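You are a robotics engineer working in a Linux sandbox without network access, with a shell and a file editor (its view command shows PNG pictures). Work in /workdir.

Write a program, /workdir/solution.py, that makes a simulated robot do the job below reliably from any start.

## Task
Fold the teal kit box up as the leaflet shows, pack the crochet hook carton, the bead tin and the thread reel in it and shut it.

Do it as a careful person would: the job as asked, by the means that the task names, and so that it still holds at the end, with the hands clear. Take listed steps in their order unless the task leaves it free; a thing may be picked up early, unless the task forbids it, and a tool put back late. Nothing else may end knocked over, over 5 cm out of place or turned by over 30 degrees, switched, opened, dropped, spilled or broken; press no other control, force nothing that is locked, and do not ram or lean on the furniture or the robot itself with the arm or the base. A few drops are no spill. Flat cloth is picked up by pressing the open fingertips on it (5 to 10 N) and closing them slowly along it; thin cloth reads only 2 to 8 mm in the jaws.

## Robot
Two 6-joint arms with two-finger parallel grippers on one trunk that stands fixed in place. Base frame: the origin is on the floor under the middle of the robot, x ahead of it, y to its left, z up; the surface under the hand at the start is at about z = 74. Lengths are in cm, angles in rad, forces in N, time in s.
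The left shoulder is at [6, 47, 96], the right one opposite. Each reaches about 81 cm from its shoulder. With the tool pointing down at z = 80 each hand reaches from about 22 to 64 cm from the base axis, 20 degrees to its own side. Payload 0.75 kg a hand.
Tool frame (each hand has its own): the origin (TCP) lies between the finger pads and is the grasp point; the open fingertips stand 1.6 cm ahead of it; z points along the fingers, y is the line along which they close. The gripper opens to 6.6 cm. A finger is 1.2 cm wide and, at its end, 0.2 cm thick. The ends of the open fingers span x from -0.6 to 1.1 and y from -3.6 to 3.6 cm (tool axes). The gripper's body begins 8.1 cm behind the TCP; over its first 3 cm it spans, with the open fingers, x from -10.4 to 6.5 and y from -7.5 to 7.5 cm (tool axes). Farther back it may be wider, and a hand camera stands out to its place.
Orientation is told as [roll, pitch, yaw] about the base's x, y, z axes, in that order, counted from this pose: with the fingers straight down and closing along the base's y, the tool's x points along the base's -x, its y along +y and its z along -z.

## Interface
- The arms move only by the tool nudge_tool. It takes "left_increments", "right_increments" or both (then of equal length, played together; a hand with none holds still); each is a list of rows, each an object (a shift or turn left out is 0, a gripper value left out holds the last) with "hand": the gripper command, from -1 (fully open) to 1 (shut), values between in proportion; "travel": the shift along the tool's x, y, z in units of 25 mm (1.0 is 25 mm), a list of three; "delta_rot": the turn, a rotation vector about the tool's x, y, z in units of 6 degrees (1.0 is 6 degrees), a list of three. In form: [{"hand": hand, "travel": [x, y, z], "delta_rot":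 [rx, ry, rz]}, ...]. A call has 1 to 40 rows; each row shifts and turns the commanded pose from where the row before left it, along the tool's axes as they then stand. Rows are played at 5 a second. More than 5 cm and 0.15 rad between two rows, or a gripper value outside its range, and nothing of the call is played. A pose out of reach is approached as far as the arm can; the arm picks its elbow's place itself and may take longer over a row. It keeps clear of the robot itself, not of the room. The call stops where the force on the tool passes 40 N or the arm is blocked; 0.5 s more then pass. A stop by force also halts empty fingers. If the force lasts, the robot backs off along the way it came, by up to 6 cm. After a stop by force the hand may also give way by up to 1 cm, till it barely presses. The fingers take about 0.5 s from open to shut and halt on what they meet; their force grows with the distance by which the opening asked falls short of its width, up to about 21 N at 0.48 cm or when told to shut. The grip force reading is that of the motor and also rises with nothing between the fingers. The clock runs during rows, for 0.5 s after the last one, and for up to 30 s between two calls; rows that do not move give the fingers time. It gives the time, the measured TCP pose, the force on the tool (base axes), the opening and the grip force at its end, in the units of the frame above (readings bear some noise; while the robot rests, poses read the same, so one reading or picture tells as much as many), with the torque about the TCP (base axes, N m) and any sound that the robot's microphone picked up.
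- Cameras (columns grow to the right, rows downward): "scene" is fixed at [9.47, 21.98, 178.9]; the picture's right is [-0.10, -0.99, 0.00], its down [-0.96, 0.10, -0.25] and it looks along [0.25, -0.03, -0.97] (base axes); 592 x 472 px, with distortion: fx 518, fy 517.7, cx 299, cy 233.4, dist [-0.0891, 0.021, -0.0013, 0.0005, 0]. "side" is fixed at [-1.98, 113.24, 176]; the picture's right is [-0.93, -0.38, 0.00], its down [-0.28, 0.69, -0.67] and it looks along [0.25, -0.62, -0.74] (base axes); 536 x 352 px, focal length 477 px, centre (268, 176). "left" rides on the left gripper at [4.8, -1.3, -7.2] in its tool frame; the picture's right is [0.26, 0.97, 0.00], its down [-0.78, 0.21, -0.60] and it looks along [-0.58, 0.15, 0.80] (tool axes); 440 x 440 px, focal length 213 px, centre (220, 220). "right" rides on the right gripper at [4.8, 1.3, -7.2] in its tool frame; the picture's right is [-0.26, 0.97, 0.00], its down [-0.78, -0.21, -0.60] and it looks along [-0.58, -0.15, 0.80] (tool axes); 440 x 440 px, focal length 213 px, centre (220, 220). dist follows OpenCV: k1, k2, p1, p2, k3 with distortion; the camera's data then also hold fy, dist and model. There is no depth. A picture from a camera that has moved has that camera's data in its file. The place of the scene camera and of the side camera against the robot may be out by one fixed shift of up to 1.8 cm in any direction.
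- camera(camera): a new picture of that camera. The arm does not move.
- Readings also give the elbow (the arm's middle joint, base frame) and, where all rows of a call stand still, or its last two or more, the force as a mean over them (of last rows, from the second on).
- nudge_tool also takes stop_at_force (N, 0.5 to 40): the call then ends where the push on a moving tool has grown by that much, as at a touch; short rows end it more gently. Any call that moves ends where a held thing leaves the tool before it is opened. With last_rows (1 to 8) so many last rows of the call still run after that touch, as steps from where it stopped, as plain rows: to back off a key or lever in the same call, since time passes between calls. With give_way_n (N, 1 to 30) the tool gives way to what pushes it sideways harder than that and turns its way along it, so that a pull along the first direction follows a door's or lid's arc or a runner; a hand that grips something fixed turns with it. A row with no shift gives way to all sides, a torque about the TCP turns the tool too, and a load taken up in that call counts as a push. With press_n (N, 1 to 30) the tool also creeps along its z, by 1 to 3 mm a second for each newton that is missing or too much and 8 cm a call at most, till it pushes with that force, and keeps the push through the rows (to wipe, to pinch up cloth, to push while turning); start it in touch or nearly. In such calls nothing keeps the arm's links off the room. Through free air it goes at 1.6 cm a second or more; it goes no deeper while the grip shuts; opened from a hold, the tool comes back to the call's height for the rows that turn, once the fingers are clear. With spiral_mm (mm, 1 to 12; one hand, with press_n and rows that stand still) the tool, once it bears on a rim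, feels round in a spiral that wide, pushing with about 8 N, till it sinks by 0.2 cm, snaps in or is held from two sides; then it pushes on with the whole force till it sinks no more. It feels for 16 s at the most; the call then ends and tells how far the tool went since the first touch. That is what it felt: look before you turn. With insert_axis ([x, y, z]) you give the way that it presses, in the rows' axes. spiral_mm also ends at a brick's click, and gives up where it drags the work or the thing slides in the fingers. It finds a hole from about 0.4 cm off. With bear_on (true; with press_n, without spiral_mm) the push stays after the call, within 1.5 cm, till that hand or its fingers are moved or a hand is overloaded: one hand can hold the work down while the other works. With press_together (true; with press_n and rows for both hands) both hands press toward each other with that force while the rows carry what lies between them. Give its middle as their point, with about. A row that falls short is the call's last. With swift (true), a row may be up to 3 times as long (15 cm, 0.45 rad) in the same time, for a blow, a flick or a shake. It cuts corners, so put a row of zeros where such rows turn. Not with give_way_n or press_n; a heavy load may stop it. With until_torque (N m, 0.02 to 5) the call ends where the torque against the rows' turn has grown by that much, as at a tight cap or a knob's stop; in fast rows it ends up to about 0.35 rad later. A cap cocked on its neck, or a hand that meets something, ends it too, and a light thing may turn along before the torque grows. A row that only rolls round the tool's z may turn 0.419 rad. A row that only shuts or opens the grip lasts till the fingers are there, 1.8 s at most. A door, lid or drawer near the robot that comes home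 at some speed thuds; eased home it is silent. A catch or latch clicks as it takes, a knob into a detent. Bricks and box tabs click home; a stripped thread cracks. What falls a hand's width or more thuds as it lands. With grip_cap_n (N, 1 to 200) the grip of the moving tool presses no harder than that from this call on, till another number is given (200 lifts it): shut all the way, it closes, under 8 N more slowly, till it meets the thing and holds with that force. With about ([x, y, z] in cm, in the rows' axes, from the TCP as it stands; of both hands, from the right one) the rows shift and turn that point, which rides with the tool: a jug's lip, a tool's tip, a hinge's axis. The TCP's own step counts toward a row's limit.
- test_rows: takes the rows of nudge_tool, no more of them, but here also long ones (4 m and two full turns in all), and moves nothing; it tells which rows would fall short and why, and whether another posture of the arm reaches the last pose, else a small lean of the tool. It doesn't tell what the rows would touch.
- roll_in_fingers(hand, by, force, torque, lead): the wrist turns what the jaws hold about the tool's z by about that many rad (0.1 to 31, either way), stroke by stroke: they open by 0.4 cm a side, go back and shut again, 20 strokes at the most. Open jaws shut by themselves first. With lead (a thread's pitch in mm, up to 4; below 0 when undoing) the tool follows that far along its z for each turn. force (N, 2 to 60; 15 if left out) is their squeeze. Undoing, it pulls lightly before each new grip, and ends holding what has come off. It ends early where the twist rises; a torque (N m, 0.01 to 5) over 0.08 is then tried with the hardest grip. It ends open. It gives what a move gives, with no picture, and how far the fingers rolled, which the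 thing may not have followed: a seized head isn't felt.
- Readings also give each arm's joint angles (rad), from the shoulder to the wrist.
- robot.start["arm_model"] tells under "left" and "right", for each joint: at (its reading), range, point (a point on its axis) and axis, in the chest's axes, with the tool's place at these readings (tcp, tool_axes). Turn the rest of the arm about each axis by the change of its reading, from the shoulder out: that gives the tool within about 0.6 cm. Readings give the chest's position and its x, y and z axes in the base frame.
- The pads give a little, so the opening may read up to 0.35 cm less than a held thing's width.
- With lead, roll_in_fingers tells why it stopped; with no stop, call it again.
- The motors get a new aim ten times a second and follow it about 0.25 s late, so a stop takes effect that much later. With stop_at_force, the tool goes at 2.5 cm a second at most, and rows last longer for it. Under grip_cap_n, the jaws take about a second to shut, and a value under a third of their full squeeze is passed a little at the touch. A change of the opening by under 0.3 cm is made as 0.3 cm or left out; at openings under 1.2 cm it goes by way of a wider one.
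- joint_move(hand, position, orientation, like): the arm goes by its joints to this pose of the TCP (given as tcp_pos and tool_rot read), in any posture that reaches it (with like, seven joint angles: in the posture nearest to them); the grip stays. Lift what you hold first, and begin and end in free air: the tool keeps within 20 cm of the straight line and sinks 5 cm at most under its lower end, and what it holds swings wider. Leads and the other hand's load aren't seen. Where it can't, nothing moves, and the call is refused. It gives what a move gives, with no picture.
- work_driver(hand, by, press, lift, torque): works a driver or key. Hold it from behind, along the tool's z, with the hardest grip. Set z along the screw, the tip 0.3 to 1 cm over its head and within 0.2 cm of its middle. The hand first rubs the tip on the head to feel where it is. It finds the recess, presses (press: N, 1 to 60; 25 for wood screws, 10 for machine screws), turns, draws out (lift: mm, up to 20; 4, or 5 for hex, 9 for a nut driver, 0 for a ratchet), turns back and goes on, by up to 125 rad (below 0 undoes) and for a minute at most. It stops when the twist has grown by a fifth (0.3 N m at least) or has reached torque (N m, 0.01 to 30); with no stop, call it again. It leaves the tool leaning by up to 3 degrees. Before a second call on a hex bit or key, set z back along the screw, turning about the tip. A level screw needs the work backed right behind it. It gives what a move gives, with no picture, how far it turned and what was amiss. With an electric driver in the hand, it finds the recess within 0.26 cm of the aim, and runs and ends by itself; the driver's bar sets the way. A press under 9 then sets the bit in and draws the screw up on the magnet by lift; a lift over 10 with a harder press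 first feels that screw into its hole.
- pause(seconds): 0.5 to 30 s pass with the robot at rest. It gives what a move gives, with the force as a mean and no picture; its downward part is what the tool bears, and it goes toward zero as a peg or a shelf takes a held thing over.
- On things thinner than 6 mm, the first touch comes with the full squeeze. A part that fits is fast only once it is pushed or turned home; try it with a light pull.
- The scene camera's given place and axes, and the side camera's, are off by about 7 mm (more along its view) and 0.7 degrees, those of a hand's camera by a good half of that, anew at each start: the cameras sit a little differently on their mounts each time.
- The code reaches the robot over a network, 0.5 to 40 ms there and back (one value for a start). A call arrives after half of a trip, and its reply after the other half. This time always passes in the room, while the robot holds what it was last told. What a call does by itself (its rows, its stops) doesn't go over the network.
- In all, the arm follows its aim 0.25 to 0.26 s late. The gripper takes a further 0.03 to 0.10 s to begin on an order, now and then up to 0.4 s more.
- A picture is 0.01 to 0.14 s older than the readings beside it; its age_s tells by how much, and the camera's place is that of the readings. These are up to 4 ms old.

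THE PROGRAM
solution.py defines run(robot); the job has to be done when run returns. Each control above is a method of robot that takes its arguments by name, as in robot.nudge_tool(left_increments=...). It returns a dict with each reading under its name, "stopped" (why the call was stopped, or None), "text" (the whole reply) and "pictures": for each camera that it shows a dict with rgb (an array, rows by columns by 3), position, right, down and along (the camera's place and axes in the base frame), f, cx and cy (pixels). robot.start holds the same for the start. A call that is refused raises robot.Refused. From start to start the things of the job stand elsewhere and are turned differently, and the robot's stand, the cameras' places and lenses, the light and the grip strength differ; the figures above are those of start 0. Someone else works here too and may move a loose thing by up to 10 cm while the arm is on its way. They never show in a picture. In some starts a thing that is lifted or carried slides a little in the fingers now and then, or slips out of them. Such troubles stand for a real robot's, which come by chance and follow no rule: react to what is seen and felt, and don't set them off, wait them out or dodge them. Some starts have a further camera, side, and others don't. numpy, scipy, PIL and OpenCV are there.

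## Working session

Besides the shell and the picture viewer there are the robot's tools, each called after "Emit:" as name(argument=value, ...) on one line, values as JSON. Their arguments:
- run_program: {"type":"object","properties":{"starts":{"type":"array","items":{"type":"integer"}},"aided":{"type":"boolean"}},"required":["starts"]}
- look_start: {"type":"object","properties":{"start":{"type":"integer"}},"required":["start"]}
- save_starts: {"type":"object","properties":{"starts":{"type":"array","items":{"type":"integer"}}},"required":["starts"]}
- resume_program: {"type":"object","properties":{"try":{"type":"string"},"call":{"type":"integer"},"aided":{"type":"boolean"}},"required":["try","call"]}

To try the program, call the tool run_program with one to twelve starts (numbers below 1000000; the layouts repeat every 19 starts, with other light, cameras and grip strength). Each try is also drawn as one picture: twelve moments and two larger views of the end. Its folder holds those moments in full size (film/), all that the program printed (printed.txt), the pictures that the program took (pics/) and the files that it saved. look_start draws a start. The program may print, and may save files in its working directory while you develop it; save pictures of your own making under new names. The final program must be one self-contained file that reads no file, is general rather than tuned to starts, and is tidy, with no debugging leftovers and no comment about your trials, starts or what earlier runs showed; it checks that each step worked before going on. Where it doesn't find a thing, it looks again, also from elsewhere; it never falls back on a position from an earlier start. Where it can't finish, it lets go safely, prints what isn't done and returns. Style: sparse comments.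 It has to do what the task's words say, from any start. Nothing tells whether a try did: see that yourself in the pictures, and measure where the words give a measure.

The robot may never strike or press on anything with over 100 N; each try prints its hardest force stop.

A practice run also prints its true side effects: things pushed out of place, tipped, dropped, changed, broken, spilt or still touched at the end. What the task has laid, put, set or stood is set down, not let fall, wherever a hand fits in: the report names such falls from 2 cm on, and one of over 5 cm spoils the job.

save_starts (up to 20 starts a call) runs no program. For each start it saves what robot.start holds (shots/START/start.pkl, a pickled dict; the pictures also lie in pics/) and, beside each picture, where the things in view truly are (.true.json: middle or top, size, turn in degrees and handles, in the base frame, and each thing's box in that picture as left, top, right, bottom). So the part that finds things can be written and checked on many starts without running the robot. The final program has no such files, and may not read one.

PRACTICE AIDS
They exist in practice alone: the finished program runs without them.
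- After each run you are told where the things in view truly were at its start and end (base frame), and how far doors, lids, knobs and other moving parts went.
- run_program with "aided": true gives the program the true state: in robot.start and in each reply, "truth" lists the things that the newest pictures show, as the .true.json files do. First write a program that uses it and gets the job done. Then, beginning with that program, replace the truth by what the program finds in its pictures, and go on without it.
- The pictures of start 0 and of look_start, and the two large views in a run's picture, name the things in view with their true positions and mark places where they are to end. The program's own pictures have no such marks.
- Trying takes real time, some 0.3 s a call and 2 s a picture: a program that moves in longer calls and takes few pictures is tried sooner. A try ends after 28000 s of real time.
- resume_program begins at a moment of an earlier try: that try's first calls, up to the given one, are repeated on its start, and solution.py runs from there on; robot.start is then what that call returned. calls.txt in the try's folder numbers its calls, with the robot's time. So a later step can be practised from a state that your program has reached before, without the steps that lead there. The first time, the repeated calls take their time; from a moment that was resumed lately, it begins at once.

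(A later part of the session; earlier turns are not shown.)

Emit:
run_program(starts=[38,39,40,41,43,45,46,47,48,49,50,51], aided=false)

```text
start 38: the program ran to its end; ended at 1138 s after 662 calls; force stops 3, the hardest at 40 N; side effects: none; picture: runs/060_start38/film.png
truly, at the start (base frame, cm): teal kit box middle [35.4, 33.7, 74.1], turned 17.0 degrees; crochet hook carton middle [38.2, -11.5, 74.8], turned -20.0 degrees; teal kit box inside top [35.3, 33.8, 74.2], turned 17.0 degrees; bead tin middle [29.8, -0.2, 74.9], turned -77.0 degrees; thread reel middle [52.9, 10.4, 74.9], turned -125.0 degrees; kit box leaflet middle [64.5, 41.1, 87.3], turned -90.0 degrees; teal kit box right side middle [46.2, 37.1, 74.1], turned to -0.0 degrees (shut 90.0, open 0.0); teal kit box right back ear middle [42.8, 47.7, 74.1], turned to 0.0 degrees (shut 90.0, open 0.0); teal kit box right front ear middle [49.4, 26.4, 74.1], turned to -0.0 degrees (shut 90.0, open 0.0); teal kit box back wall middle [32.0, 44.4, 74.1], turned to -0.0 degrees (shut 90.0, open 0.0); teal kit box front wall middle [38.7, 23.0, 74.1], turned to -0.0 degrees (shut 90.0, open 0.0); teal kit box right lid wing middle [38.6, 58.1, 74.1], turned to 0.0 degrees (shut 90.0, open 0.0); teal kit box wall top middle [39.6, 20.2, 74.1], turned to -0.0 degrees (shut 90.0, open 0.0); teal kit box inner wall middle [40.4, 17.5, 74.1], turned to -0.0 degrees (shut 90.0, open 0.0); teal kit box lid middle [28.8, 54.7, 74.1], turned to 0.0 degrees (shut 90.0, open 0.0); teal kit box left side middle [24.6, 30.3, 74.1], turned to -0.0 degrees (shut 90.0, open 0.0)
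truly, at the end (base frame, cm): teal kit box middle [38.6, -1.4, 74.1], turned -2.0 degrees; crochet hook carton middle [38.2, 1.5, 75.0], turned -2.0 degrees; teal kit box inside top [38.6, -1.3, 74.2], turned -2.0 degrees; bead tin middle [34.7, -3.9, 75.1], turned -123.0 degrees; thread reel middle [42.4, -3.7, 75.1], turned 143.0 degrees; small bead cup middle [44.0, -58.5, 75.3], turned -90.0 degrees; cone seat middle [40.0, -68.0, 75.1], turned -90.0 degrees; lime thread cone middle [49.0, -67.0, 79.9], turned -90.0 degrees; kit box leaflet middle [65.5, 41.2, 87.3], turned -92.0 degrees; teal kit box wall top middle [38.3, -9.7, 79.5], turned to 94.8 degrees (shut 90.0, open 0.0); cone seat middle [40.0, -77.0, 75.1], turned -90.0 degrees; teal kit box left front ear middle [32.7, -9.4, 76.7], turned to 89.6 degrees (shut 90.0, open 0.0); teal kit box front wall middle [38.3, -9.9, 76.8], turned to 89.5 degrees (shut 90.0, open 0.0); violet thread cone middle [49.0, -77.0, 79.9], turned -90.0 degrees; teal kit box inner wall middle [38.3, -9.4, 76.8], turned to 84.4 degrees (shut 90.0, open 0.0); teal kit box left back ear middle [33.2, 7.0, 76.7], turned to 89.6 degrees (shut 90.0, open 0.0)
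truly, parts that move: teal kit box right side turns from 90 (shut) to 0 (open) degrees: -0 at the start, -0 to 153.4 on the way, 90.4 at the end; teal kit box right back ear turns from 90 (shut) to 0 (open) degrees: 0 at the start, -41.7 to 90 on the way, 89.5 at the end; teal kit box right front ear turns from 90 (shut) to 0 (open) degrees: -0 at the start, -41.8 to 159.1 on the way, 89.6 at the end; teal kit box back wall turns from 90 (shut) to 0 (open) degrees: -0 at the start, -16.7 to 90.5 on the way, 87.9 at the end; teal kit box front wall turns from 90 (shut) to 0 (open) degrees: -0 at the start, -0.3 to 90.6 on the way, 89.5 at the end; teal kit box right lid wing turns from 90 (shut) to 0 (open) degrees: 0 at the start, 0 to 158.5 on the way, 91.4 at the end; teal kit box wall top turns from 90 (shut) to 0 (open) degrees: -0 at the start, -0.4 to 96.3 on the way, 94.8 at the end; teal kit box inner wall turns from 90 (shut) to 0 (open) degrees: -0 at the start, -0.3 to 141.3 on the way, 84.4 at the end
0@0 1@35 2@74 3@218 4@253 5@256 6@287 7@361 8@377 9@507 10@559 11@585 12@629 calls 662 1812s

start 39: the program ran to its end; ended at 1023 s after 594 calls; force stops 3, the hardest at 42 N; side effects: none; picture: runs/060_start39/film.png
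truly, at the start (base frame, cm): teal kit box middle [35.8, 16.9, 74.1], turned 11.0 degrees; crochet hook carton middle [33.2, -21.2, 74.8], turned -4.0 degrees; teal kit box inside top [35.8, 17.0, 74.2], turned 11.0 degrees; bead tin middle [35.0, -11.1, 74.9], turned -81.0 degrees; thread reel middle [45.2, -8.0, 74.9], turned -93.0 degrees; teal kit box left side middle [24.7, 14.8, 74.1], turned to -0.0 degrees (shut 90.0, open 0.0); teal kit box front wall middle [37.9, 5.9, 74.1], turned to -0.0 degrees (shut 90.0, open 0.0); teal kit box inner wall middle [39.0, 0.2, 74.1], turned to -0.0 degrees (shut 90.0, open 0.0); teal kit box left front ear middle [26.8, 3.8, 74.1], turned to -0.0 degrees (shut 90.0, open 0.0); teal kit box wall top middle [38.4, 3.0, 74.1], turned to -0.0 degrees (shut 90.0, open 0.0); teal kit box back wall middle [33.7, 27.9, 74.1], turned to -0.0 degrees (shut 90.0, open 0.0); teal kit box left back ear middle [22.7, 25.7, 74.1], turned to 0.0 degrees (shut 90.0, open 0.0); teal kit box right side middle [46.9, 19.0, 74.1], turned to -0.0 degrees (shut 90.0, open 0.0); teal kit box right front ear middle [49.0, 8.0, 74.1], turned to -0.0 degrees (shut 90.0, open 0.0); teal kit box right back ear middle [44.8, 29.9, 74.1], turned to 0.0 degrees (shut 90.0, open 0.0); teal kit box lid middle [31.7, 38.5, 74.1], turned to 0.0 degrees (shut 90.0, open 0.0)
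truly, at the end (base frame, cm): teal kit box middle [38.8, -0.3, 74.1], turned 0.0 degrees; crochet hook carton middle [38.6, 3.0, 75.0], turned 0.0 degrees; teal kit box inside top [38.8, -0.2, 74.2], turned 0.0 degrees; bead tin middle [35.0, -2.7, 75.1], turned -81.0 degrees; thread reel middle [42.7, -2.4, 75.1], turned -139.0 degrees; small bead cup middle [44.0, -68.5, 75.3], turned -90.0 degrees; teal kit box wall top middle [38.7, -8.6, 79.5], turned to 94.8 degrees (shut 90.0, open 0.0); cone seat middle [40.0, -78.0, 75.1], turned -90.0 degrees; teal kit box left front ear middle [33.0, -8.5, 76.8], turned to 89.6 degrees (shut 90.0, open 0.0); teal kit box left back ear middle [33.1, 8.0, 76.8], turned to 89.5 degrees (shut 90.0, open 0.0); teal kit box front wall middle [38.7, -8.8, 76.8], turned to 89.5 degrees (shut 90.0, open 0.0); teal kit box inner wall middle [38.7, -8.3, 76.8], turned to 84.4 degrees (shut 90.0, open 0.0); teal kit box back wall middle [38.8, 8.2, 76.8], turned to 87.8 degrees (shut 90.0, open 0.0); teal kit box lid flap middle [38.7, -7.9, 76.9], turned to 86.6 degrees (shut 90.0, open 0.0); teal kit box right front ear middle [44.4, -8.6, 76.8], turned to 89.6 degrees (shut 90.0, open 0.0)
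truly, parts that move: teal kit box left side turns from 90 (shut) to 0 (open) degrees: -0 at the start, -0 to 155.9 on the way, 89.7 at the end; teal kit box front wall turns from 90 (shut) to 0 (open) degrees: -0 at the start, -0.2 to 90.6 on the way, 89.5 at the end; teal kit box inner wall turns from 90 (shut) to 0 (open) degrees: -0 at the start, -0.1 to 128.6 on the way, 84.4 at the end; teal kit box left front ear turns from 90 (shut) to 0 (open) degrees: -0 at the start, -53.3 to 159.3 on the way, 89.6 at the end; teal kit box wall top turns from 90 (shut) to 0 (open) degrees: -0 at the start, -1.4 to 96.3 on the way, 94.8 at the end; teal kit box back wall turns from 90 (shut) to 0 (open) degrees: -0 at the start, -8.2 to 90.5 on the way, 87.8 at the end; teal kit box left back ear turns from 90 (shut) to 0 (open) degrees: 0 at the start, -53.3 to 91.3 on the way, 89.5 at the end; teal kit box right side turns from 90 (shut) to 0 (open) degrees: -0 at the start, -0 to 152.5 on the way, 89.7 at the end
0@0 1@36 2@64 3@172 4@205 5@208 6@247 7@276 8@292 9@433 10@492 11@517 12@561 calls 594 1715s

start 40: the program ran to its end; ended at 1052 s after 622 calls; force stops 1, the hardest at 40 N; side effects: none; picture: runs/060_start40/film.png
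truly, at the start (base frame, cm): teal kit box middle [46.5, 6.9, 74.1], turned -5.0 degrees; crochet hook carton middle [48.7, -27.4, 74.8], turned 29.0 degrees; teal kit box inside top [46.5, 7.0, 74.2], turned -5.0 degrees; bead tin middle [43.2, -17.1, 74.9], turned -57.0 degrees; thread reel middle [59.7, -13.8, 74.9], turned -64.0 degrees; teal kit box left side middle [35.2, 7.9, 74.1], turned to -0.0 degrees (shut 90.0, open 0.0); teal kit box left front ear middle [34.3, -3.2, 74.1], turned to -0.0 degrees (shut 90.0, open 0.0); teal kit box left back ear middle [36.2, 18.9, 74.1], turned to 0.0 degrees (shut 90.0, open 0.0); teal kit box inner wall middle [45.1, -10.0, 74.1], turned to -0.0 degrees (shut 90.0, open 0.0); teal kit box wall top middle [45.3, -7.2, 74.1], turned to -0.0 degrees (shut 90.0, open 0.0); teal kit box front wall middle [45.6, -4.2, 74.1], turned to -0.0 degrees (shut 90.0, open 0.0); teal kit box back wall middle [47.5, 18.0, 74.1], turned to -0.0 degrees (shut 90.0, open 0.0); teal kit box left lid wing middle [38.1, 30.0, 74.1], turned to 0.0 degrees (shut 90.0, open 0.0); teal kit box right front ear middle [56.8, -5.2, 74.1], turned to -0.0 degrees (shut 90.0, open 0.0); teal kit box right side middle [57.8, 5.9, 74.1], turned to -0.0 degrees (shut 90.0, open 0.0); teal kit box lid middle [48.4, 28.8, 74.1], turned to 0.0 degrees (shut 90.0, open 0.0)
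truly, at the end (base frame, cm): teal kit box middle [41.5, -1.1, 74.1], turned 1.0 degrees; crochet hook carton middle [41.3, 2.2, 75.0], turned 1.0 degrees; teal kit box inside top [41.5, -1.0, 74.2], turned 1.0 degrees; bead tin middle [37.8, -3.2, 75.1], turned -79.0 degrees; thread reel middle [45.4, -3.0, 75.1], turned -84.0 degrees; teal kit box wall top middle [41.6, -9.3, 79.5], turned to 94.9 degrees (shut 90.0, open 0.0); teal kit box left front ear middle [35.9, -9.4, 76.8], turned to 89.6 degrees (shut 90.0, open 0.0); teal kit box front wall middle [41.6, -9.6, 76.8], turned to 89.5 degrees (shut 90.0, open 0.0); teal kit box inner wall middle [41.6, -9.0, 76.8], turned to 84.3 degrees (shut 90.0, open 0.0); teal kit box lid flap middle [41.6, -8.7, 76.6], turned to 85.6 degrees (shut 90.0, open 0.0); teal kit box left back ear middle [35.7, 7.1, 76.8], turned to 89.5 degrees (shut 90.0, open 0.0); teal kit box back wall middle [41.4, 7.5, 76.8], turned to 87.9 degrees (shut 90.0, open 0.0); teal kit box right front ear middle [47.3, -9.3, 76.8], turned to 89.6 degrees (shut 90.0, open 0.0)
truly, parts that move: teal kit box left side turns from 90 (shut) to 0 (open) degrees: -0 at the start, -0 to 156.8 on the way, 89.8 at the end; teal kit box left front ear turns from 90 (shut) to 0 (open) degrees: -0 at the start, -55.4 to 157.9 on the way, 89.6 at the end; teal kit box left back ear turns from 90 (shut) to 0 (open) degrees: 0 at the start, -55.3 to 91.3 on the way, 89.5 at the end; teal kit box inner wall turns from 90 (shut) to 0 (open) degrees: -0 at the start, -0.9 to 137.4 on the way, 84.3 at the end; teal kit box wall top turns from 90 (shut) to 0 (open) degrees: -0 at the start, -0.1 to 96.5 on the way, 94.9 at the end; teal kit box front wall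 turns from 90 (shut) to 0 (open) degrees: -0 at the start, -0.2 to 90.6 on the way, 89.5 at the end; teal kit box back wall turns from 90 (shut) to 0 (open) degrees: -0 at the start, -12.6 to 90.4 on the way, 87.9 at the end; teal kit box left lid wing turns from 90 (shut) to 0 (open) degrees: 0 at the start, 0 to 160.1 on the way, 92.6 at the end
0@0 1@34 2@62 3@179 4@256 5@259 6@290 7@319 8@335 9@485 10@528 11@545 12@589 calls 622 1724s

start 41: the program ran to its end; ended at 1032 s after 598 calls; force stops 6, the hardest at 46 N; side effects: none; picture: runs/060_start41/film.png
truly, at the start (base frame, cm): teal kit box middle [38.4, 22.2, 74.1], turned 19.0 degrees; crochet hook carton middle [36.2, -20.3, 74.8], turned -15.0 degrees; teal kit box inside top [38.4, 22.3, 74.2], turned 19.0 degrees; bead tin middle [29.8, -10.9, 74.9], turned -96.0 degrees; thread reel middle [38.3, -8.7, 74.9], turned -57.0 degrees; teal kit box left front ear middle [31.5, 7.9, 74.1], turned to -0.0 degrees (shut 90.0, open 0.0); teal kit box left side middle [27.7, 18.4, 74.1], turned to -0.0 degrees (shut 90.0, open 0.0); teal kit box front wall middle [42.1, 11.6, 74.1], turned to -0.0 degrees (shut 90.0, open 0.0); teal kit box wall top middle [43.1, 8.9, 74.1], turned to -0.0 degrees (shut 90.0, open 0.0); teal kit box inner wall middle [44.1, 6.1, 74.1], turned to -0.0 degrees (shut 90.0, open 0.0); teal kit box left back ear middle [24.1, 28.9, 74.1], turned to 0.0 degrees (shut 90.0, open 0.0); teal kit box back wall middle [34.7, 32.7, 74.1], turned to -0.0 degrees (shut 90.0, open 0.0); teal kit box right front ear middle [52.7, 15.4, 74.1], turned to -0.0 degrees (shut 90.0, open 0.0); teal kit box right side middle [49.1, 25.9, 74.1], turned to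 -0.0 degrees (shut 90.0, open 0.0); teal kit box right back ear middle [45.3, 36.4, 74.1], turned to 0.0 degrees (shut 90.0, open 0.0); teal kit box left lid wing middle [21.2, 39.8, 74.1], turned to 0.0 degrees (shut 90.0, open 0.0)
truly, at the end (base frame, cm): teal kit box middle [38.5, -0.5, 74.1], turned 0.0 degrees; crochet hook carton middle [38.4, 2.8, 75.0], turned 1.0 degrees; teal kit box inside top [38.5, -0.3, 74.2], turned 0.0 degrees; bead tin middle [35.0, -3.0, 75.1], turned -142.0 degrees; thread reel middle [42.2, -2.6, 75.1], turned -101.0 degrees; small bead cup middle [44.0, -68.5, 75.3], turned -90.0 degrees; teal kit box wall top middle [38.6, -8.7, 79.5], turned to 94.8 degrees (shut 90.0, open 0.0); teal kit box left front ear middle [32.9, -8.7, 76.8], turned to 89.6 degrees (shut 90.0, open 0.0); cone seat middle [40.0, -78.0, 75.1], turned -90.0 degrees; lime thread cone middle [49.0, -77.0, 79.9], turned -90.0 degrees; teal kit box front wall middle [38.6, -9.0, 76.8], turned to 89.5 degrees (shut 90.0, open 0.0); teal kit box left back ear middle [32.7, 7.7, 76.8], turned to 89.5 degrees (shut 90.0, open 0.0); teal kit box inner wall middle [38.6, -8.4, 76.8], turned to 84.4 degrees (shut 90.0, open 0.0); teal kit box back wall middle [38.5, 8.1, 76.8], turned to 87.9 degrees (shut 90.0, open 0.0); teal kit box lid flap middle [38.6, -8.1, 76.8], turned to 86.2 degrees (shut 90.0, open 0.0); teal kit box right front ear middle [44.3, -8.7, 76.8], turned to 89.6 degrees (shut 90.0, open 0.0)
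truly, parts that move: teal kit box left front ear turns from 90 (shut) to 0 (open) degrees: -0 at the start, -71 to 159.1 on the way, 89.6 at the end; teal kit box left side turns from 90 (shut) to 0 (open) degrees: -0 at the start, -0 to 161.4 on the way, 89.8 at the end; teal kit box front wall turns from 90 (shut) to 0 (open) degrees: -0 at the start, -0.5 to 90.6 on the way, 89.5 at the end; teal kit box wall top turns from 90 (shut) to 0 (open) degrees: -0 at the start, -0.2 to 96.3 on the way, 94.8 at the end; teal kit box inner wall turns from 90 (shut) to 0 (open) degrees: -0 at the start, -0.2 to 128 on the way, 84.4 at the end; teal kit box left back ear turns from 90 (shut) to 0 (open) degrees: 0 at the start, -71.1 to 92.5 on the way, 89.5 at the end; teal kit box back wall turns from 90 (shut) to 0 (open) degrees: -0 at the start, -9.1 to 90.5 on the way, 87.9 at the end; teal kit box right front ear turns from 90 (shut) to 0 (open) degrees: -0 at the start, -50 to 158.6 on the way, 89.6 at the end
0@0 1@34 2@62 3@204 4@249 5@261 6@301 7@331 8@347 9@462 10@496 11@521 12@565 calls 598 1715s

start 43: the program ran to its end; ended at 1048 s after 615 calls; force stops 6, the hardest at 40 N; side effects: none; picture: runs/060_start43/film.png
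truly, at the start (base frame, cm): teal kit box middle [46.8, 6.6, 74.1], turned -1.0 degrees; crochet hook carton middle [41.3, -33.9, 74.8], turned -35.0 degrees; teal kit box inside top [46.8, 6.7, 74.2], turned -1.0 degrees; bead tin middle [33.7, -22.1, 74.9], turned -60.0 degrees; thread reel middle [55.9, -17.4, 74.9], turned -78.0 degrees; teal kit box left side middle [35.5, 6.8, 74.1], turned to -0.0 degrees (shut 90.0, open 0.0); teal kit box left front ear middle [35.3, -4.3, 74.1], turned to -0.0 degrees (shut 90.0, open 0.0); teal kit box left back ear middle [35.7, 17.9, 74.1], turned to 0.0 degrees (shut 90.0, open 0.0); teal kit box front wall middle [46.6, -4.5, 74.1], turned to -0.0 degrees (shut 90.0, open 0.0); teal kit box wall top middle [46.5, -7.5, 74.1], turned to -0.0 degrees (shut 90.0, open 0.0); teal kit box back wall middle [47.0, 17.8, 74.1], turned to -0.0 degrees (shut 90.0, open 0.0); teal kit box inner wall middle [46.4, -10.4, 74.1], turned to -0.0 degrees (shut 90.0, open 0.0); teal kit box right side middle [58.1, 6.4, 74.1], turned to -0.0 degrees (shut 90.0, open 0.0); teal kit box left lid wing middle [36.8, 29.2, 74.1], turned to 0.0 degrees (shut 90.0, open 0.0); teal kit box right front ear middle [57.8, -4.7, 74.1], turned to -0.0 degrees (shut 90.0, open 0.0); teal kit box right back ear middle [58.3, 17.5, 74.1], turned to 0.0 degrees (shut 90.0, open 0.0)
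truly, at the end (base frame, cm): teal kit box middle [38.9, 0.5, 74.1], turned 1.0 degrees; crochet hook carton middle [38.9, 4.0, 75.0], turned 3.0 degrees; teal kit box inside top [38.9, 0.7, 74.2], turned 1.0 degrees; bead tin middle [35.1, -1.9, 75.1], turned -105.0 degrees; thread reel middle [42.4, -1.5, 75.1], turned -168.0 degrees; teal kit box left back ear middle [33.0, 8.7, 76.8], turned to 89.5 degrees (shut 90.0, open 0.0); teal kit box wall top middle [39.0, -7.7, 79.5], turned to 94.8 degrees (shut 90.0, open 0.0); teal kit box left front ear middle [33.4, -7.8, 76.8], turned to 89.6 degrees (shut 90.0, open 0.0); teal kit box back wall middle [38.7, 9.1, 76.8], turned to 87.9 degrees (shut 90.0, open 0.0); teal kit box front wall middle [39.0, -7.9, 76.8], turned to 89.5 degrees (shut 90.0, open 0.0); teal kit box inner wall middle [39.0, -7.4, 76.8], turned to 84.4 degrees (shut 90.0, open 0.0); teal kit box lid flap middle [39.0, -7.1, 76.6], turned to 85.6 degrees (shut 90.0, open 0.0); teal kit box right back ear middle [44.4, 8.9, 76.8], turned to 89.5 degrees (shut 90.0, open 0.0)
truly, parts that move: teal kit box left side turns from 90 (shut) to 0 (open) degrees: -0 at the start, -0 to 154.3 on the way, 89.7 at the end; teal kit box left front ear turns from 90 (shut) to 0 (open) degrees: -0 at the start, -45.8 to 160.6 on the way, 89.6 at the end; teal kit box left back ear turns from 90 (shut) to 0 (open) degrees: 0 at the start, -45.8 to 91.1 on the way, 89.5 at the end; teal kit box front wall turns from 90 (shut) to 0 (open) degrees: -0 at the start, -0.2 to 90.6 on the way, 89.5 at the end; teal kit box wall top turns from 90 (shut) to 0 (open) degrees: -0 at the start, -0.1 to 96.3 on the way, 94.8 at the end; teal kit box back wall turns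 from 90 (shut) to 0 (open) degrees: -0 at the start, -15.6 to 90.5 on the way, 87.9 at the end; teal kit box inner wall turns from 90 (shut) to 0 (open) degrees: -0 at the start, -0.8 to 139.2 on the way, 84.4 at the end; teal kit box right side turns from 90 (shut) to 0 (open) degrees: -0 at the start, -0 to 150.5 on the way, 89.7 at the end
0@0 1@36 2@64 3@206 4@272 5@275 6@306 7@335 8@351 9@463 10@513 11@538 12@582 calls 615 1674s

start 45: the program ran to its end; ended at 1046 s after 606 calls; force stops 1, the hardest at 40 N; side effects: none; picture: runs/060_start45/film.png
truly, at the start (base frame, cm): teal kit box middle [45.0, 18.6, 74.1], turned 3.0 degrees; crochet hook carton middle [50.2, -17.2, 74.8], turned 13.0 degrees; teal kit box inside top [44.9, 18.7, 74.2], turned 3.0 degrees; bead tin middle [37.2, -10.7, 74.9], turned -88.0 degrees; thread reel middle [50.9, -6.4, 74.9], turned -121.0 degrees; teal kit box left side middle [33.7, 17.9, 74.1], turned to -0.0 degrees (shut 90.0, open 0.0); teal kit box left back ear middle [33.0, 29.0, 74.1], turned to 0.0 degrees (shut 90.0, open 0.0); teal kit box back wall middle [44.3, 29.7, 74.1], turned to -0.0 degrees (shut 90.0, open 0.0); teal kit box left front ear middle [34.4, 6.8, 74.1], turned to -0.0 degrees (shut 90.0, open 0.0); teal kit box inner wall middle [46.0, 1.6, 74.1], turned to -0.0 degrees (shut 90.0, open 0.0); teal kit box left lid wing middle [33.2, 40.2, 74.1], turned to 0.0 degrees (shut 90.0, open 0.0); teal kit box front wall middle [45.6, 7.4, 74.1], turned to -0.0 degrees (shut 90.0, open 0.0); teal kit box wall top middle [45.8, 4.5, 74.1], turned to -0.0 degrees (shut 90.0, open 0.0); teal kit box lid middle [43.6, 40.5, 74.1], turned to 0.0 degrees (shut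 90.0, open 0.0); teal kit box right side middle [56.2, 19.3, 74.1], turned to -0.0 degrees (shut 90.0, open 0.0); teal kit box right back ear middle [55.5, 30.3, 74.1], turned to 0.0 degrees (shut 90.0, open 0.0)
truly, at the end (base frame, cm): teal kit box middle [38.9, -0.4, 74.1], turned -1.0 degrees; crochet hook carton middle [38.8, 2.5, 75.0], turned -1.0 degrees; teal kit box inside top [38.9, -0.3, 74.2], turned -1.0 degrees; bead tin middle [35.2, -2.5, 75.1], turned -88.0 degrees; thread reel middle [42.8, -2.8, 75.1], turned -171.0 degrees; teal kit box wall top middle [38.7, -8.7, 79.5], turned to 94.8 degrees (shut 90.0, open 0.0); small bead cup middle [54.0, -68.5, 75.3], turned -90.0 degrees; teal kit box left front ear middle [33.1, -8.6, 76.8], turned to 89.6 degrees (shut 90.0, open 0.0); teal kit box left back ear middle [33.4, 7.9, 76.8], turned to 89.5 degrees (shut 90.0, open 0.0); teal kit box front wall middle [38.7, -8.9, 76.8], turned to 89.5 degrees (shut 90.0, open 0.0); teal kit box inner wall middle [38.7, -8.4, 76.8], turned to 84.4 degrees (shut 90.0, open 0.0); teal kit box back wall middle [39.1, 8.1, 76.8], turned to 88.0 degrees (shut 90.0, open 0.0); teal kit box lid flap middle [38.8, -8.1, 76.6], turned to 85.7 degrees (shut 90.0, open 0.0); teal kit box right front ear middle [44.4, -8.8, 76.8], turned to 89.6 degrees (shut 90.0, open 0.0)
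truly, parts that move: teal kit box left side turns from 90 (shut) to 0 (open) degrees: -0 at the start, -0 to 149.9 on the way, 89.7 at the end; teal kit box left back ear turns from 90 (shut) to 0 (open) degrees: 0 at the start, -27.7 to 91.4 on the way, 89.5 at the end; teal kit box back wall turns from 90 (shut) to 0 (open) degrees: -0 at the start, -6.7 to 90.5 on the way, 88 at the end; teal kit box left front ear turns from 90 (shut) to 0 (open) degrees: -0 at the start, -27.7 to 161.2 on the way, 89.6 at the end; teal kit box inner wall turns from 90 (shut) to 0 (open) degrees: -0 at the start, -0.1 to 125.6 on the way, 84.4 at the end; teal kit box left lid wing turns from 90 (shut) to 0 (open) degrees: 0 at the start, 0 to 157.1 on the way, 92.8 at the end; teal kit box front wall turns from 90 (shut) to 0 (open) degrees: -0 at the start, -0.2 to 90.6 on the way, 89.5 at the end; teal kit box wall top turns from 90 (shut) to 0 (open) degrees: -0 at the start, -0.1 to 96.3 on the way, 94.8 at the end
0@0 1@35 2@74 3@203 4@238 5@250 6@282 7@311 8@327 9@462 10@504 11@529 12@573 calls 606 1750s
61 carry: the reel did not stay in the grip

start 46: the program ran to its end; ended at 1128 s after 636 calls; force stops 1, the hardest at 40 N; side effects: none; picture: runs/060_start46/film.png
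truly, at the start (base frame, cm): teal kit box middle [44.6, 20.3, 74.1], turned 4.0 degrees; crochet hook carton middle [44.6, -14.8, 74.8], turned -8.0 degrees; teal kit box inside top [44.6, 20.4, 74.2], turned 4.0 degrees; bead tin middle [28.6, -8.7, 74.9], turned -98.0 degrees; thread reel middle [32.6, -1.0, 74.9], turned -67.0 degrees; teal kit box back wall middle [43.7, 31.5, 74.1], turned to -0.0 degrees (shut 90.0, open 0.0); teal kit box right back ear middle [55.0, 32.3, 74.1], turned to 0.0 degrees (shut 90.0, open 0.0); teal kit box right side middle [55.9, 21.2, 74.1], turned to -0.0 degrees (shut 90.0, open 0.0); teal kit box left back ear middle [32.5, 30.5, 74.1], turned to 0.0 degrees (shut 90.0, open 0.0); teal kit box left side middle [33.3, 19.5, 74.1], turned to -0.0 degrees (shut 90.0, open 0.0); teal kit box lid middle [42.9, 42.2, 74.1], turned to 0.0 degrees (shut 90.0, open 0.0); kit box leaflet middle [69.8, 29.1, 87.3], turned -86.0 degrees; teal kit box right lid wing middle [53.2, 43.4, 74.1], turned to 0.0 degrees (shut 90.0, open 0.0); teal kit box front wall middle [45.5, 9.2, 74.1], turned to -0.0 degrees (shut 90.0, open 0.0); teal kit box left lid wing middle [32.5, 41.8, 74.1], turned to 0.0 degrees (shut 90.0, open 0.0); teal kit box right front ear middle [56.7, 10.1, 74.1], turned to -0.0 degrees (shut 90.0, open 0.0)
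truly, at the end (base frame, cm): teal kit box middle [38.5, -0.9, 74.1], turned 0.0 degrees; crochet hook carton middle [38.5, 2.4, 75.0], turned 0.0 degrees; teal kit box inside top [38.5, -0.8, 74.2], turned 0.0 degrees; bead tin middle [34.6, -3.2, 75.1], turned -143.0 degrees; thread reel middle [42.5, -3.0, 75.1], turned -135.0 degrees; small bead cup middle [44.0, -68.5, 75.3], turned -90.0 degrees; teal kit box wall top middle [38.5, -9.2, 79.5], turned to 94.8 degrees (shut 90.0, open 0.0); teal kit box left front ear middle [32.9, -9.2, 76.8], turned to 89.6 degrees (shut 90.0, open 0.0); cone seat middle [40.0, -78.0, 75.1], turned -90.0 degrees; lime thread cone middle [49.0, -77.0, 79.9], turned -90.0 degrees; teal kit box front wall middle [38.6, -9.4, 76.8], turned to 89.5 degrees (shut 90.0, open 0.0); teal kit box left back ear middle [32.7, 7.3, 76.8], turned to 89.5 degrees (shut 90.0, open 0.0); teal kit box inner wall middle [38.5, -8.9, 76.8], turned to 84.4 degrees (shut 90.0, open 0.0); teal kit box back wall middle [38.5, 7.6, 76.8], turned to 87.9 degrees (shut 90.0, open 0.0); teal kit box lid flap middle [38.5, -8.6, 76.8], turned to 86.3 degrees (shut 90.0, open 0.0)
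truly, parts that move: teal kit box back wall turns from 90 (shut) to 0 (open) degrees: -0 at the start, -10.6 to 90.4 on the way, 87.9 at the end; teal kit box right back ear turns from 90 (shut) to 0 (open) degrees: 0 at the start, -33 to 90.2 on the way, 89.5 at the end; teal kit box right side turns from 90 (shut) to 0 (open) degrees: -0 at the start, -0 to 151.5 on the way, 89.7 at the end; teal kit box left back ear turns from 90 (shut) to 0 (open) degrees: 0 at the start, -57.2 to 90.9 on the way, 89.5 at the end; teal kit box left side turns from 90 (shut) to 0 (open) degrees: -0 at the start, -0 to 157.1 on the way, 89.8 at the end; teal kit box lid turns from 90 (shut) to 0 (open) degrees: 0 at the start, -0.6 to 94.4 on the way, 93.6 at the end; teal kit box right lid wing turns from 90 (shut) to 0 (open) degrees: 0 at the start, 0 to 161.2 on the way, 93.4 at the end; teal kit box front wall turns from 90 (shut) to 0 (open) degrees: -0 at the start, -0.2 to 90.6 on the way, 89.5 at the end
0@0 1@35 2@63 3@210 4@264 5@267 6@306 7@336 8@352 9@489 10@542 11@559 12@603 calls 636 1918s

start 47: the program ran to its end; ended at 1003 s after 567 calls; force stops 1, the hardest at 40 N; side effects: none; picture: runs/060_start47/film.png
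truly, at the start (base frame, cm): teal kit box middle [43.1, 23.8, 74.1], turned 25.0 degrees; crochet hook carton middle [39.1, -11.4, 74.8], turned -7.0 degrees; teal kit box inside top [43.1, 23.9, 74.2], turned 25.0 degrees; bead tin middle [39.0, -1.9, 74.9], turned -103.0 degrees; thread reel middle [53.9, -0.1, 74.9], turned -122.0 degrees; teal kit box back wall middle [38.5, 33.9, 74.1], turned to -0.0 degrees (shut 90.0, open 0.0); teal kit box right back ear middle [48.7, 38.6, 74.1], turned to 0.0 degrees (shut 90.0, open 0.0); teal kit box right side middle [53.4, 28.5, 74.1], turned to -0.0 degrees (shut 90.0, open 0.0); teal kit box left back ear middle [28.3, 29.1, 74.1], turned to 0.0 degrees (shut 90.0, open 0.0); teal kit box left side middle [32.9, 19.0, 74.1], turned to -0.0 degrees (shut 90.0, open 0.0); teal kit box lid middle [33.9, 43.7, 74.1], turned to 0.0 degrees (shut 90.0, open 0.0); teal kit box front wall middle [47.8, 13.6, 74.1], turned to -0.0 degrees (shut 90.0, open 0.0); teal kit box right lid wing middle [43.2, 48.4, 74.1], turned to 0.0 degrees (shut 90.0, open 0.0); teal kit box right front ear middle [58.1, 18.4, 74.1], turned to -0.0 degrees (shut 90.0, open 0.0); teal kit box wall top middle [49.1, 11.0, 74.1], turned to -0.0 degrees (shut 90.0, open 0.0); teal kit box left front ear middle [37.6, 8.9, 74.1], turned to -0.0 degrees (shut 90.0, open 0.0)
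truly, at the end (base frame, cm): teal kit box middle [39.3, -0.3, 74.1], turned 0.0 degrees; crochet hook carton middle [39.3, 3.0, 75.0], turned 0.0 degrees; teal kit box inside top [39.3, -0.2, 74.2], turned 0.0 degrees; bead tin middle [35.9, -2.3, 75.1], turned -127.0 degrees; thread reel middle [43.1, -2.8, 75.1], turned 103.0 degrees; cone seat middle [45.0, -73.0, 75.1], turned -90.0 degrees; lime thread cone middle [54.0, -72.0, 79.9], turned -90.0 degrees; teal kit box wall top middle [39.3, -8.5, 79.5], turned to 95.0 degrees (shut 90.0, open 0.0); teal kit box left front ear middle [33.6, -8.5, 76.8], turned to 89.6 degrees (shut 90.0, open 0.0); teal kit box left back ear middle [33.6, 8.0, 76.8], turned to 89.5 degrees (shut 90.0, open 0.0); teal kit box front wall middle [39.3, -8.8, 76.8], turned to 89.5 degrees (shut 90.0, open 0.0); teal kit box back wall middle [39.4, 8.3, 76.8], turned to 87.9 degrees (shut 90.0, open 0.0); teal kit box inner wall middle [39.3, -8.3, 76.8], turned to 84.2 degrees (shut 90.0, open 0.0); teal kit box lid flap middle [39.3, -7.9, 76.7], turned to 86.0 degrees (shut 90.0, open 0.0); teal kit box right front ear middle [45.0, -8.5, 76.8], turned to 89.6 degrees (shut 90.0, open 0.0); teal kit box right back ear middle [45.1, 7.9, 76.8], turned to 89.5 degrees (shut 90.0, open 0.0)
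truly, parts that move: teal kit box back wall turns from 90 (shut) to 0 (open) degrees: -0 at the start, -9 to 90.4 on the way, 87.9 at the end; teal kit box right back ear turns from 90 (shut) to 0 (open) degrees: 0 at the start, -32.4 to 90 on the way, 89.5 at the end; teal kit box right side turns from 90 (shut) to 0 (open) degrees: -0 at the start, -0 to 151.4 on the way, 89.8 at the end; teal kit box left back ear turns from 90 (shut) to 0 (open) degrees: 0 at the start, -28.1 to 90.3 on the way, 89.5 at the end; teal kit box left side turns from 90 (shut) to 0 (open) degrees: -0 at the start, -0 to 150.3 on the way, 89.8 at the end; teal kit box lid turns from 90 (shut) to 0 (open) degrees: 0 at the start, -0.2 to 94.3 on the way, 93.9 at the end; teal kit box front wall turns from 90 (shut) to 0 (open) degrees: -0 at the start, -0.2 to 90.6 on the way, 89.5 at the end; teal kit box right lid wing turns from 90 (shut) to 0 (open) degrees: 0 at the start, 0 to 161.7 on the way, 93.6 at the end
0@0 1@36 2@75 3@189 4@227 5@230 6@261 7@289 8@305 9@433 10@465 11@490 12@534 calls 567 1657s

start 48: the program ran to its end; ended at 1307 s after 750 calls; force stops 3, the hardest at 43 N; side effects: none; picture: runs/060_start48/film.png
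truly, at the start (base frame, cm): teal kit box middle [47.3, 21.6, 74.1], turned 9.0 degrees; crochet hook carton middle [46.5, -18.3, 74.8], turned -16.0 degrees; teal kit box inside top [47.3, 21.7, 74.2], turned 9.0 degrees; bead tin middle [31.2, -8.3, 74.9], turned -99.0 degrees; thread reel middle [49.9, -4.6, 74.9], turned -127.0 degrees; teal kit box back wall middle [45.5, 32.6, 74.1], turned to -0.0 degrees (shut 90.0, open 0.0); teal kit box left back ear middle [34.4, 30.8, 74.1], turned to 0.0 degrees (shut 90.0, open 0.0); teal kit box left side middle [36.1, 19.8, 74.1], turned to -0.0 degrees (shut 90.0, open 0.0); teal kit box right back ear middle [56.7, 34.3, 74.1], turned to 0.0 degrees (shut 90.0, open 0.0); teal kit box right side middle [58.5, 23.4, 74.1], turned to -0.0 degrees (shut 90.0, open 0.0); teal kit box lid middle [43.8, 43.3, 74.1], turned to 0.0 degrees (shut 90.0, open 0.0); teal kit box front wall middle [49.1, 10.6, 74.1], turned to -0.0 degrees (shut 90.0, open 0.0); teal kit box left lid wing middle [33.5, 42.0, 74.1], turned to 0.0 degrees (shut 90.0, open 0.0); teal kit box left front ear middle [37.9, 8.8, 74.1], turned to -0.0 degrees (shut 90.0, open 0.0); teal kit box wall top middle [49.5, 7.7, 74.1], turned to -0.0 degrees (shut 90.0, open 0.0); teal kit box right lid wing middle [54.0, 45.3, 74.1], turned to 0.0 degrees (shut 90.0, open 0.0)
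truly, at the end (base frame, cm): teal kit box middle [38.1, -7.3, 74.1], turned -8.0 degrees; crochet hook carton middle [39.0, -3.7, 75.0], turned -8.0 degrees; teal kit box inside top [38.1, -7.2, 74.2], turned -8.0 degrees; bead tin middle [34.5, -8.4, 75.1], turned -131.0 degrees; thread reel middle [42.0, -9.7, 75.1], turned 178.0 degrees; teal kit box lid flap middle [37.5, -11.8, 88.3], turned to 92.7 degrees (shut 90.0, open 0.0); teal kit box wall top middle [37.0, -15.5, 79.5], turned to 94.8 degrees (shut 90.0, open 0.0); small bead cup middle [44.0, -68.5, 75.3], turned -90.0 degrees; teal kit box front wall middle [36.9, -15.7, 76.8], turned to 89.5 degrees (shut 90.0, open 0.0); teal kit box left front ear middle [31.3, -14.7, 76.8], turned to 89.6 degrees (shut 90.0, open 0.0); teal kit box inner wall middle [37.0, -15.2, 76.8], turned to 84.4 degrees (shut 90.0, open 0.0); teal kit box right front ear middle [42.5, -16.3, 76.7], turned to 89.6 degrees (shut 90.0, open 0.0); cone seat middle [40.0, -78.0, 75.1], turned -90.0 degrees; lime thread cone middle [49.0, -77.0, 79.9], turned -90.0 degrees; teal kit box left lid wing middle [30.1, -4.8, 83.4], turned to 88.2 degrees (shut 90.0, open 0.0); teal kit box lid middle [38.6, -4.3, 84.8], turned to 55.9 degrees (shut 90.0, open 0.0)
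truly, parts that move: teal kit box back wall turns from 90 (shut) to 0 (open) degrees: -0 at the start, -9.8 to 90.5 on the way, 83 at the end; teal kit box left back ear turns from 90 (shut) to 0 (open) degrees: 0 at the start, -58.9 to 104.1 on the way, 89.3 at the end; teal kit box left side turns from 90 (shut) to 0 (open) degrees: -0 at the start, -0 to 157.6 on the way, 89.7 at the end; teal kit box right back ear turns from 90 (shut) to 0 (open) degrees: 0 at the start, -58.8 to 92.6 on the way, 89.6 at the end; teal kit box right side turns from 90 (shut) to 0 (open) degrees: -0 at the start, -0 to 157.7 on the way, 91.1 at the end; teal kit box lid turns from 90 (shut) to 0 (open) degrees: 0 at the start, -0.3 to 91.2 on the way, 55.9 at the end; teal kit box front wall turns from 90 (shut) to 0 (open) degrees: -0 at the start, -0.2 to 90.6 on the way, 89.5 at the end; teal kit box left lid wing turns from 90 (shut) to 0 (open) degrees: 0 at the start, 0 to 154.2 on the way, 88.2 at the end
Stopped, as the lid does not stay shut. Not done: shut the lid.
0@0 1@35 2@63 3@195 4@232 5@235 6@275 7@304 8@320 9@491 10@547 11@573 12@617 calls 750 2193s

start 49: the program ran to its end; ended at 1118 s after 660 calls; force stops 5, the hardest at 40 N; side effects: none; picture: runs/060_start49/film.png
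truly, at the start (base frame, cm): teal kit box middle [47.6, 15.3, 74.1], turned 19.0 degrees; crochet hook carton middle [45.4, -16.0, 74.8], turned -11.0 degrees; teal kit box inside top [47.5, 15.5, 74.2], turned 19.0 degrees; bead tin middle [24.9, -7.2, 74.9], turned -88.0 degrees; thread reel middle [39.8, -7.4, 74.9], turned -57.0 degrees; teal kit box left front ear middle [40.6, 1.1, 74.1], turned to -0.0 degrees (shut 90.0, open 0.0); teal kit box left side middle [36.9, 11.6, 74.1], turned to -0.0 degrees (shut 90.0, open 0.0); teal kit box left back ear middle [33.3, 22.1, 74.1], turned to 0.0 degrees (shut 90.0, open 0.0); teal kit box inner wall middle [53.2, -0.7, 74.1], turned to -0.0 degrees (shut 90.0, open 0.0); teal kit box wall top middle [52.2, 2.0, 74.1], turned to -0.0 degrees (shut 90.0, open 0.0); teal kit box front wall middle [51.2, 4.8, 74.1], turned to -0.0 degrees (shut 90.0, open 0.0); teal kit box left lid wing middle [30.4, 33.0, 74.1], turned to 0.0 degrees (shut 90.0, open 0.0); teal kit box back wall middle [43.9, 25.9, 74.1], turned to -0.0 degrees (shut 90.0, open 0.0); teal kit box lid middle [40.3, 36.1, 74.1], turned to 0.0 degrees (shut 90.0, open 0.0); teal kit box right front ear middle [61.9, 8.5, 74.1], turned to -0.0 degrees (shut 90.0, open 0.0)
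truly, at the end (base frame, cm): teal kit box middle [38.6, -0.8, 74.1], turned -2.0 degrees; crochet hook carton middle [38.6, 2.4, 75.0], turned -1.0 degrees; teal kit box inside top [38.7, -0.7, 74.2], turned -2.0 degrees; bead tin middle [34.6, -3.1, 75.1], turned 92.0 degrees; thread reel middle [42.5, -3.2, 75.1], turned -147.0 degrees; small bead cup middle [44.0, -68.5, 75.3], turned -90.0 degrees; teal kit box wall top middle [38.4, -9.1, 79.5], turned to 94.8 degrees (shut 90.0, open 0.0); cone seat middle [40.0, -78.0, 75.1], turned -90.0 degrees; lime thread cone middle [49.0, -77.0, 79.9], turned -90.0 degrees; teal kit box left front ear middle [32.7, -8.9, 76.8], turned to 89.6 degrees (shut 90.0, open 0.0); teal kit box front wall middle [38.4, -9.3, 76.8], turned to 89.5 degrees (shut 90.0, open 0.0); teal kit box left back ear middle [33.1, 7.6, 76.8], turned to 89.5 degrees (shut 90.0, open 0.0); teal kit box inner wall middle [38.4, -8.8, 76.8], turned to 84.4 degrees (shut 90.0, open 0.0); teal kit box back wall middle [38.9, 7.8, 76.8], turned to 87.9 degrees (shut 90.0, open 0.0); teal kit box lid flap middle [38.4, -8.4, 76.6], turned to 85.6 degrees (shut 90.0, open 0.0); teal kit box right front ear middle [44.1, -9.2, 76.8], turned to 89.6 degrees (shut 90.0, open 0.0)
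truly, parts that move: teal kit box left front ear turns from 90 (shut) to 0 (open) degrees: -0 at the start, -27.7 to 161.1 on the way, 89.6 at the end; teal kit box left side turns from 90 (shut) to 0 (open) degrees: -0 at the start, -0 to 149.9 on the way, 89.7 at the end; teal kit box left back ear turns from 90 (shut) to 0 (open) degrees: 0 at the start, -27.7 to 91.6 on the way, 89.5 at the end; teal kit box inner wall turns from 90 (shut) to 0 (open) degrees: -0 at the start, -0.1 to 126.2 on the way, 84.4 at the end; teal kit box wall top turns from 90 (shut) to 0 (open) degrees: -0 at the start, -0.1 to 96.7 on the way, 94.8 at the end; teal kit box front wall turns from 90 (shut) to 0 (open) degrees: -0 at the start, -0.2 to 90.6 on the way, 89.5 at the end; teal kit box left lid wing turns from 90 (shut) to 0 (open) degrees: 0 at the start, 0 to 157.4 on the way, 91.6 at the end; teal kit box back wall turns from 90 (shut) to 0 (open) degrees: -0 at the start, -7.8 to 90.5 on the way, 87.9 at the end
0@0 1@36 2@55 3@220 4@258 5@270 6@302 7@334 8@350 9@507 10@555 11@580 12@624 calls 660 1831s

start 50: the program ran to its end; ended at 1138 s after 678 calls; force stops 3, the hardest at 42 N; side effects: none; picture: runs/060_start50/film.png
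truly, at the start (base frame, cm): teal kit box middle [40.7, 21.7, 74.1], turned -30.0 degrees; crochet hook carton middle [37.8, -15.2, 74.8], turned 5.0 degrees; teal kit box inside top [40.8, 21.9, 74.2], turned -30.0 degrees; bead tin middle [33.2, -7.0, 74.9], turned -76.0 degrees; thread reel middle [40.3, -6.9, 74.9], turned -70.0 degrees; teal kit box back wall middle [46.2, 31.5, 74.1], turned to -0.0 degrees (shut 90.0, open 0.0); teal kit box left side middle [30.9, 27.3, 74.1], turned to -0.0 degrees (shut 90.0, open 0.0); teal kit box left back ear middle [36.4, 37.0, 74.1], turned to 0.0 degrees (shut 90.0, open 0.0); teal kit box right side middle [50.6, 16.2, 74.1], turned to -0.0 degrees (shut 90.0, open 0.0); teal kit box right back ear middle [56.0, 25.9, 74.1], turned to 0.0 degrees (shut 90.0, open 0.0); teal kit box front wall middle [35.2, 12.0, 74.1], turned to -0.0 degrees (shut 90.0, open 0.0); teal kit box inner wall middle [32.4, 6.9, 74.1], turned to -0.0 degrees (shut 90.0, open 0.0); teal kit box lid middle [51.6, 40.9, 74.1], turned to 0.0 degrees (shut 90.0, open 0.0); teal kit box left front ear middle [25.4, 17.6, 74.1], turned to -0.0 degrees (shut 90.0, open 0.0); teal kit box wall top middle [33.8, 9.5, 74.1], turned to -0.0 degrees (shut 90.0, open 0.0); teal kit box right front ear middle [45.1, 6.5, 74.1], turned to -0.0 degrees (shut 90.0, open 0.0)
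truly, at the end (base frame, cm): teal kit box middle [38.7, -0.5, 74.1], turned 0.0 degrees; crochet hook carton middle [38.9, 3.0, 75.0], turned -1.0 degrees; teal kit box inside top [38.7, -0.3, 74.2], turned 0.0 degrees; bead tin middle [35.2, -2.6, 75.1], turned -94.0 degrees; thread reel middle [42.7, -2.7, 75.1], turned -117.0 degrees; small bead cup middle [49.0, -68.5, 75.3], turned -90.0 degrees; teal kit box wall top middle [38.7, -8.7, 79.5], turned to 94.8 degrees (shut 90.0, open 0.0); teal kit box left front ear middle [33.0, -8.7, 76.8], turned to 89.6 degrees (shut 90.0, open 0.0); teal kit box front wall middle [38.7, -8.9, 76.8], turned to 89.5 degrees (shut 90.0, open 0.0); teal kit box left back ear middle [33.0, 7.8, 76.8], turned to 89.5 degrees (shut 90.0, open 0.0); teal kit box inner wall middle [38.7, -8.4, 76.8], turned to 84.4 degrees (shut 90.0, open 0.0); teal kit box lid flap middle [38.7, -8.1, 76.6], turned to 85.6 degrees (shut 90.0, open 0.0); teal kit box back wall middle [38.7, 8.1, 76.8], turned to 87.9 degrees (shut 90.0, open 0.0); cone seat middle [45.0, -78.0, 75.1], turned -90.0 degrees; teal kit box right front ear middle [44.4, -8.7, 76.8], turned to 89.6 degrees (shut 90.0, open 0.0); lime thread cone middle [54.0, -77.0, 79.9], turned -90.0 degrees
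truly, parts that move: teal kit box back wall turns from 90 (shut) to 0 (open) degrees: -0 at the start, -9.9 to 90.5 on the way, 87.9 at the end; teal kit box left side turns from 90 (shut) to 0 (open) degrees: -0 at the start, -0 to 158.2 on the way, 89.8 at the end; teal kit box left back ear turns from 90 (shut) to 0 (open) degrees: 0 at the start, -61.3 to 91.5 on the way, 89.5 at the end; teal kit box right side turns from 90 (shut) to 0 (open) degrees: -0 at the start, -0 to 156.8 on the way, 89.8 at the end; teal kit box right back ear turns from 90 (shut) to 0 (open) degrees: 0 at the start, -55.3 to 90 on the way, 89.5 at the end; teal kit box front wall turns from 90 (shut) to 0 (open) degrees: -0 at the start, -0.2 to 90.6 on the way, 89.5 at the end; teal kit box inner wall turns from 90 (shut) to 0 (open) degrees: -0 at the start, -0.2 to 129.2 on the way, 84.4 at the end; teal kit box lid turns from 90 (shut) to 0 (open) degrees: 0 at the start, -0.2 to 94.3 on the way, 94.3 at the end
0@0 1@36 2@64 3@218 4@259 5@271 6@311 7@340 8@356 9@516 10@576 11@601 12@645 calls 678 1906s

start 51: the program ran to its end; ended at 1105 s after 642 calls; force stops 12, the hardest at 47 N; side effects: none; picture: runs/060_start51/film.png
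truly, at the start (base frame, cm): teal kit box middle [36.1, 18.3, 74.1], turned -15.0 degrees; crochet hook carton middle [41.5, -16.4, 74.8], turned 21.0 degrees; teal kit box inside top [36.1, 18.4, 74.2], turned -15.0 degrees; bead tin middle [32.0, -7.1, 74.9], turned -87.0 degrees; thread reel middle [51.9, -3.5, 74.9], turned -118.0 degrees; teal kit box right side middle [47.0, 15.5, 74.1], turned to 0.0 degrees (shut 90.0, open 0.0); teal kit box back wall middle [38.9, 29.1, 74.1], turned to 0.0 degrees (shut 90.0, open 0.0); teal kit box front wall middle [33.2, 7.5, 74.1], turned to 0.0 degrees (shut 90.0, open 0.0); teal kit box left side middle [25.1, 21.2, 74.1], turned to 0.0 degrees (shut 90.0, open 0.0); teal kit box wall top middle [32.5, 4.7, 74.1], turned to -0.0 degrees (shut 90.0, open 0.0); teal kit box right back ear middle [49.8, 26.2, 74.1], turned to 0.0 degrees (shut 90.0, open 0.0); teal kit box right front ear middle [44.1, 4.7, 74.1], turned to 0.0 degrees (shut 90.0, open 0.0); teal kit box left back ear middle [28.0, 31.9, 74.1], turned to 0.0 degrees (shut 90.0, open 0.0); teal kit box left front ear middle [22.3, 10.4, 74.1], turned to 0.0 degrees (shut 90.0, open 0.0); teal kit box inner wall middle [31.7, 1.9, 74.1], turned to -0.0 degrees (shut 90.0, open 0.0); teal kit box lid middle [41.6, 39.6, 74.1], turned to -0.0 degrees (shut 90.0, open 0.0)
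truly, at the end (base frame, cm): teal kit box middle [38.1, -1.0, 74.1], turned 1.0 degrees; crochet hook carton middle [38.2, 2.3, 75.0], turned 1.0 degrees; teal kit box inside top [38.1, -0.9, 74.2], turned 1.0 degrees; bead tin middle [34.8, -3.2, 75.1], turned -109.0 degrees; thread reel middle [41.7, -3.3, 75.1], turned -118.0 degrees; small bead cup middle [44.0, -68.5, 75.3], turned -90.0 degrees; teal kit box wall top middle [38.2, -9.2, 79.5], turned to 95.1 degrees (shut 90.0, open 0.0); teal kit box left front ear middle [32.5, -9.3, 76.8], turned to 89.6 degrees (shut 90.0, open 0.0); teal kit box front wall middle [38.2, -9.5, 76.8], turned to 89.5 degrees (shut 90.0, open 0.0); cone seat middle [40.0, -78.0, 75.1], turned -90.0 degrees; teal kit box inner wall middle [38.2, -9.0, 76.8], turned to 84.2 degrees (shut 90.0, open 0.0); teal kit box lid flap middle [38.2, -8.6, 77.1], turned to 87.4 degrees (shut 90.0, open 0.0); teal kit box left back ear middle [32.2, 7.2, 76.8], turned to 89.5 degrees (shut 90.0, open 0.0); lime thread cone middle [49.0, -77.0, 79.9], turned -90.0 degrees; teal kit box back wall middle [37.9, 7.6, 76.8], turned to 87.8 degrees (shut 90.0, open 0.0); teal kit box right front ear middle [43.9, -9.1, 76.8], turned to 89.6 degrees (shut 90.0, open 0.0)
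truly, parts that move: teal kit box right side turns from 90 (shut) to 0 (open) degrees: 0 at the start, 0 to 161.3 on the way, 89.8 at the end; teal kit box back wall turns from 90 (shut) to 0 (open) degrees: 0 at the start, -10.7 to 90.5 on the way, 87.8 at the end; teal kit box front wall turns from 90 (shut) to 0 (open) degrees: 0 at the start, -0.2 to 90.6 on the way, 89.5 at the end; teal kit box left side turns from 90 (shut) to 0 (open) degrees: 0 at the start, 0 to 157.3 on the way, 89.8 at the end; teal kit box wall top turns from 90 (shut) to 0 (open) degrees: -0 at the start, -0.1 to 96.4 on the way, 95.1 at the end; teal kit box right back ear turns from 90 (shut) to 0 (open) degrees: 0 at the start, -71.6 to 92.7 on the way, 89.5 at the end; teal kit box right front ear turns from 90 (shut) to 0 (open) degrees: 0 at the start, -71.4 to 159.7 on the way, 89.6 at the end; teal kit box left back ear turns from 90 (shut) to 0 (open) degrees: 0 at the start, -60 to 93 on the way, 89.5 at the end
0@0 1@36 2@64 3@219 4@264 5@276 6@324 7@354 8@370 9@482 10@548 11@565 12@609 calls 642 1805s
```

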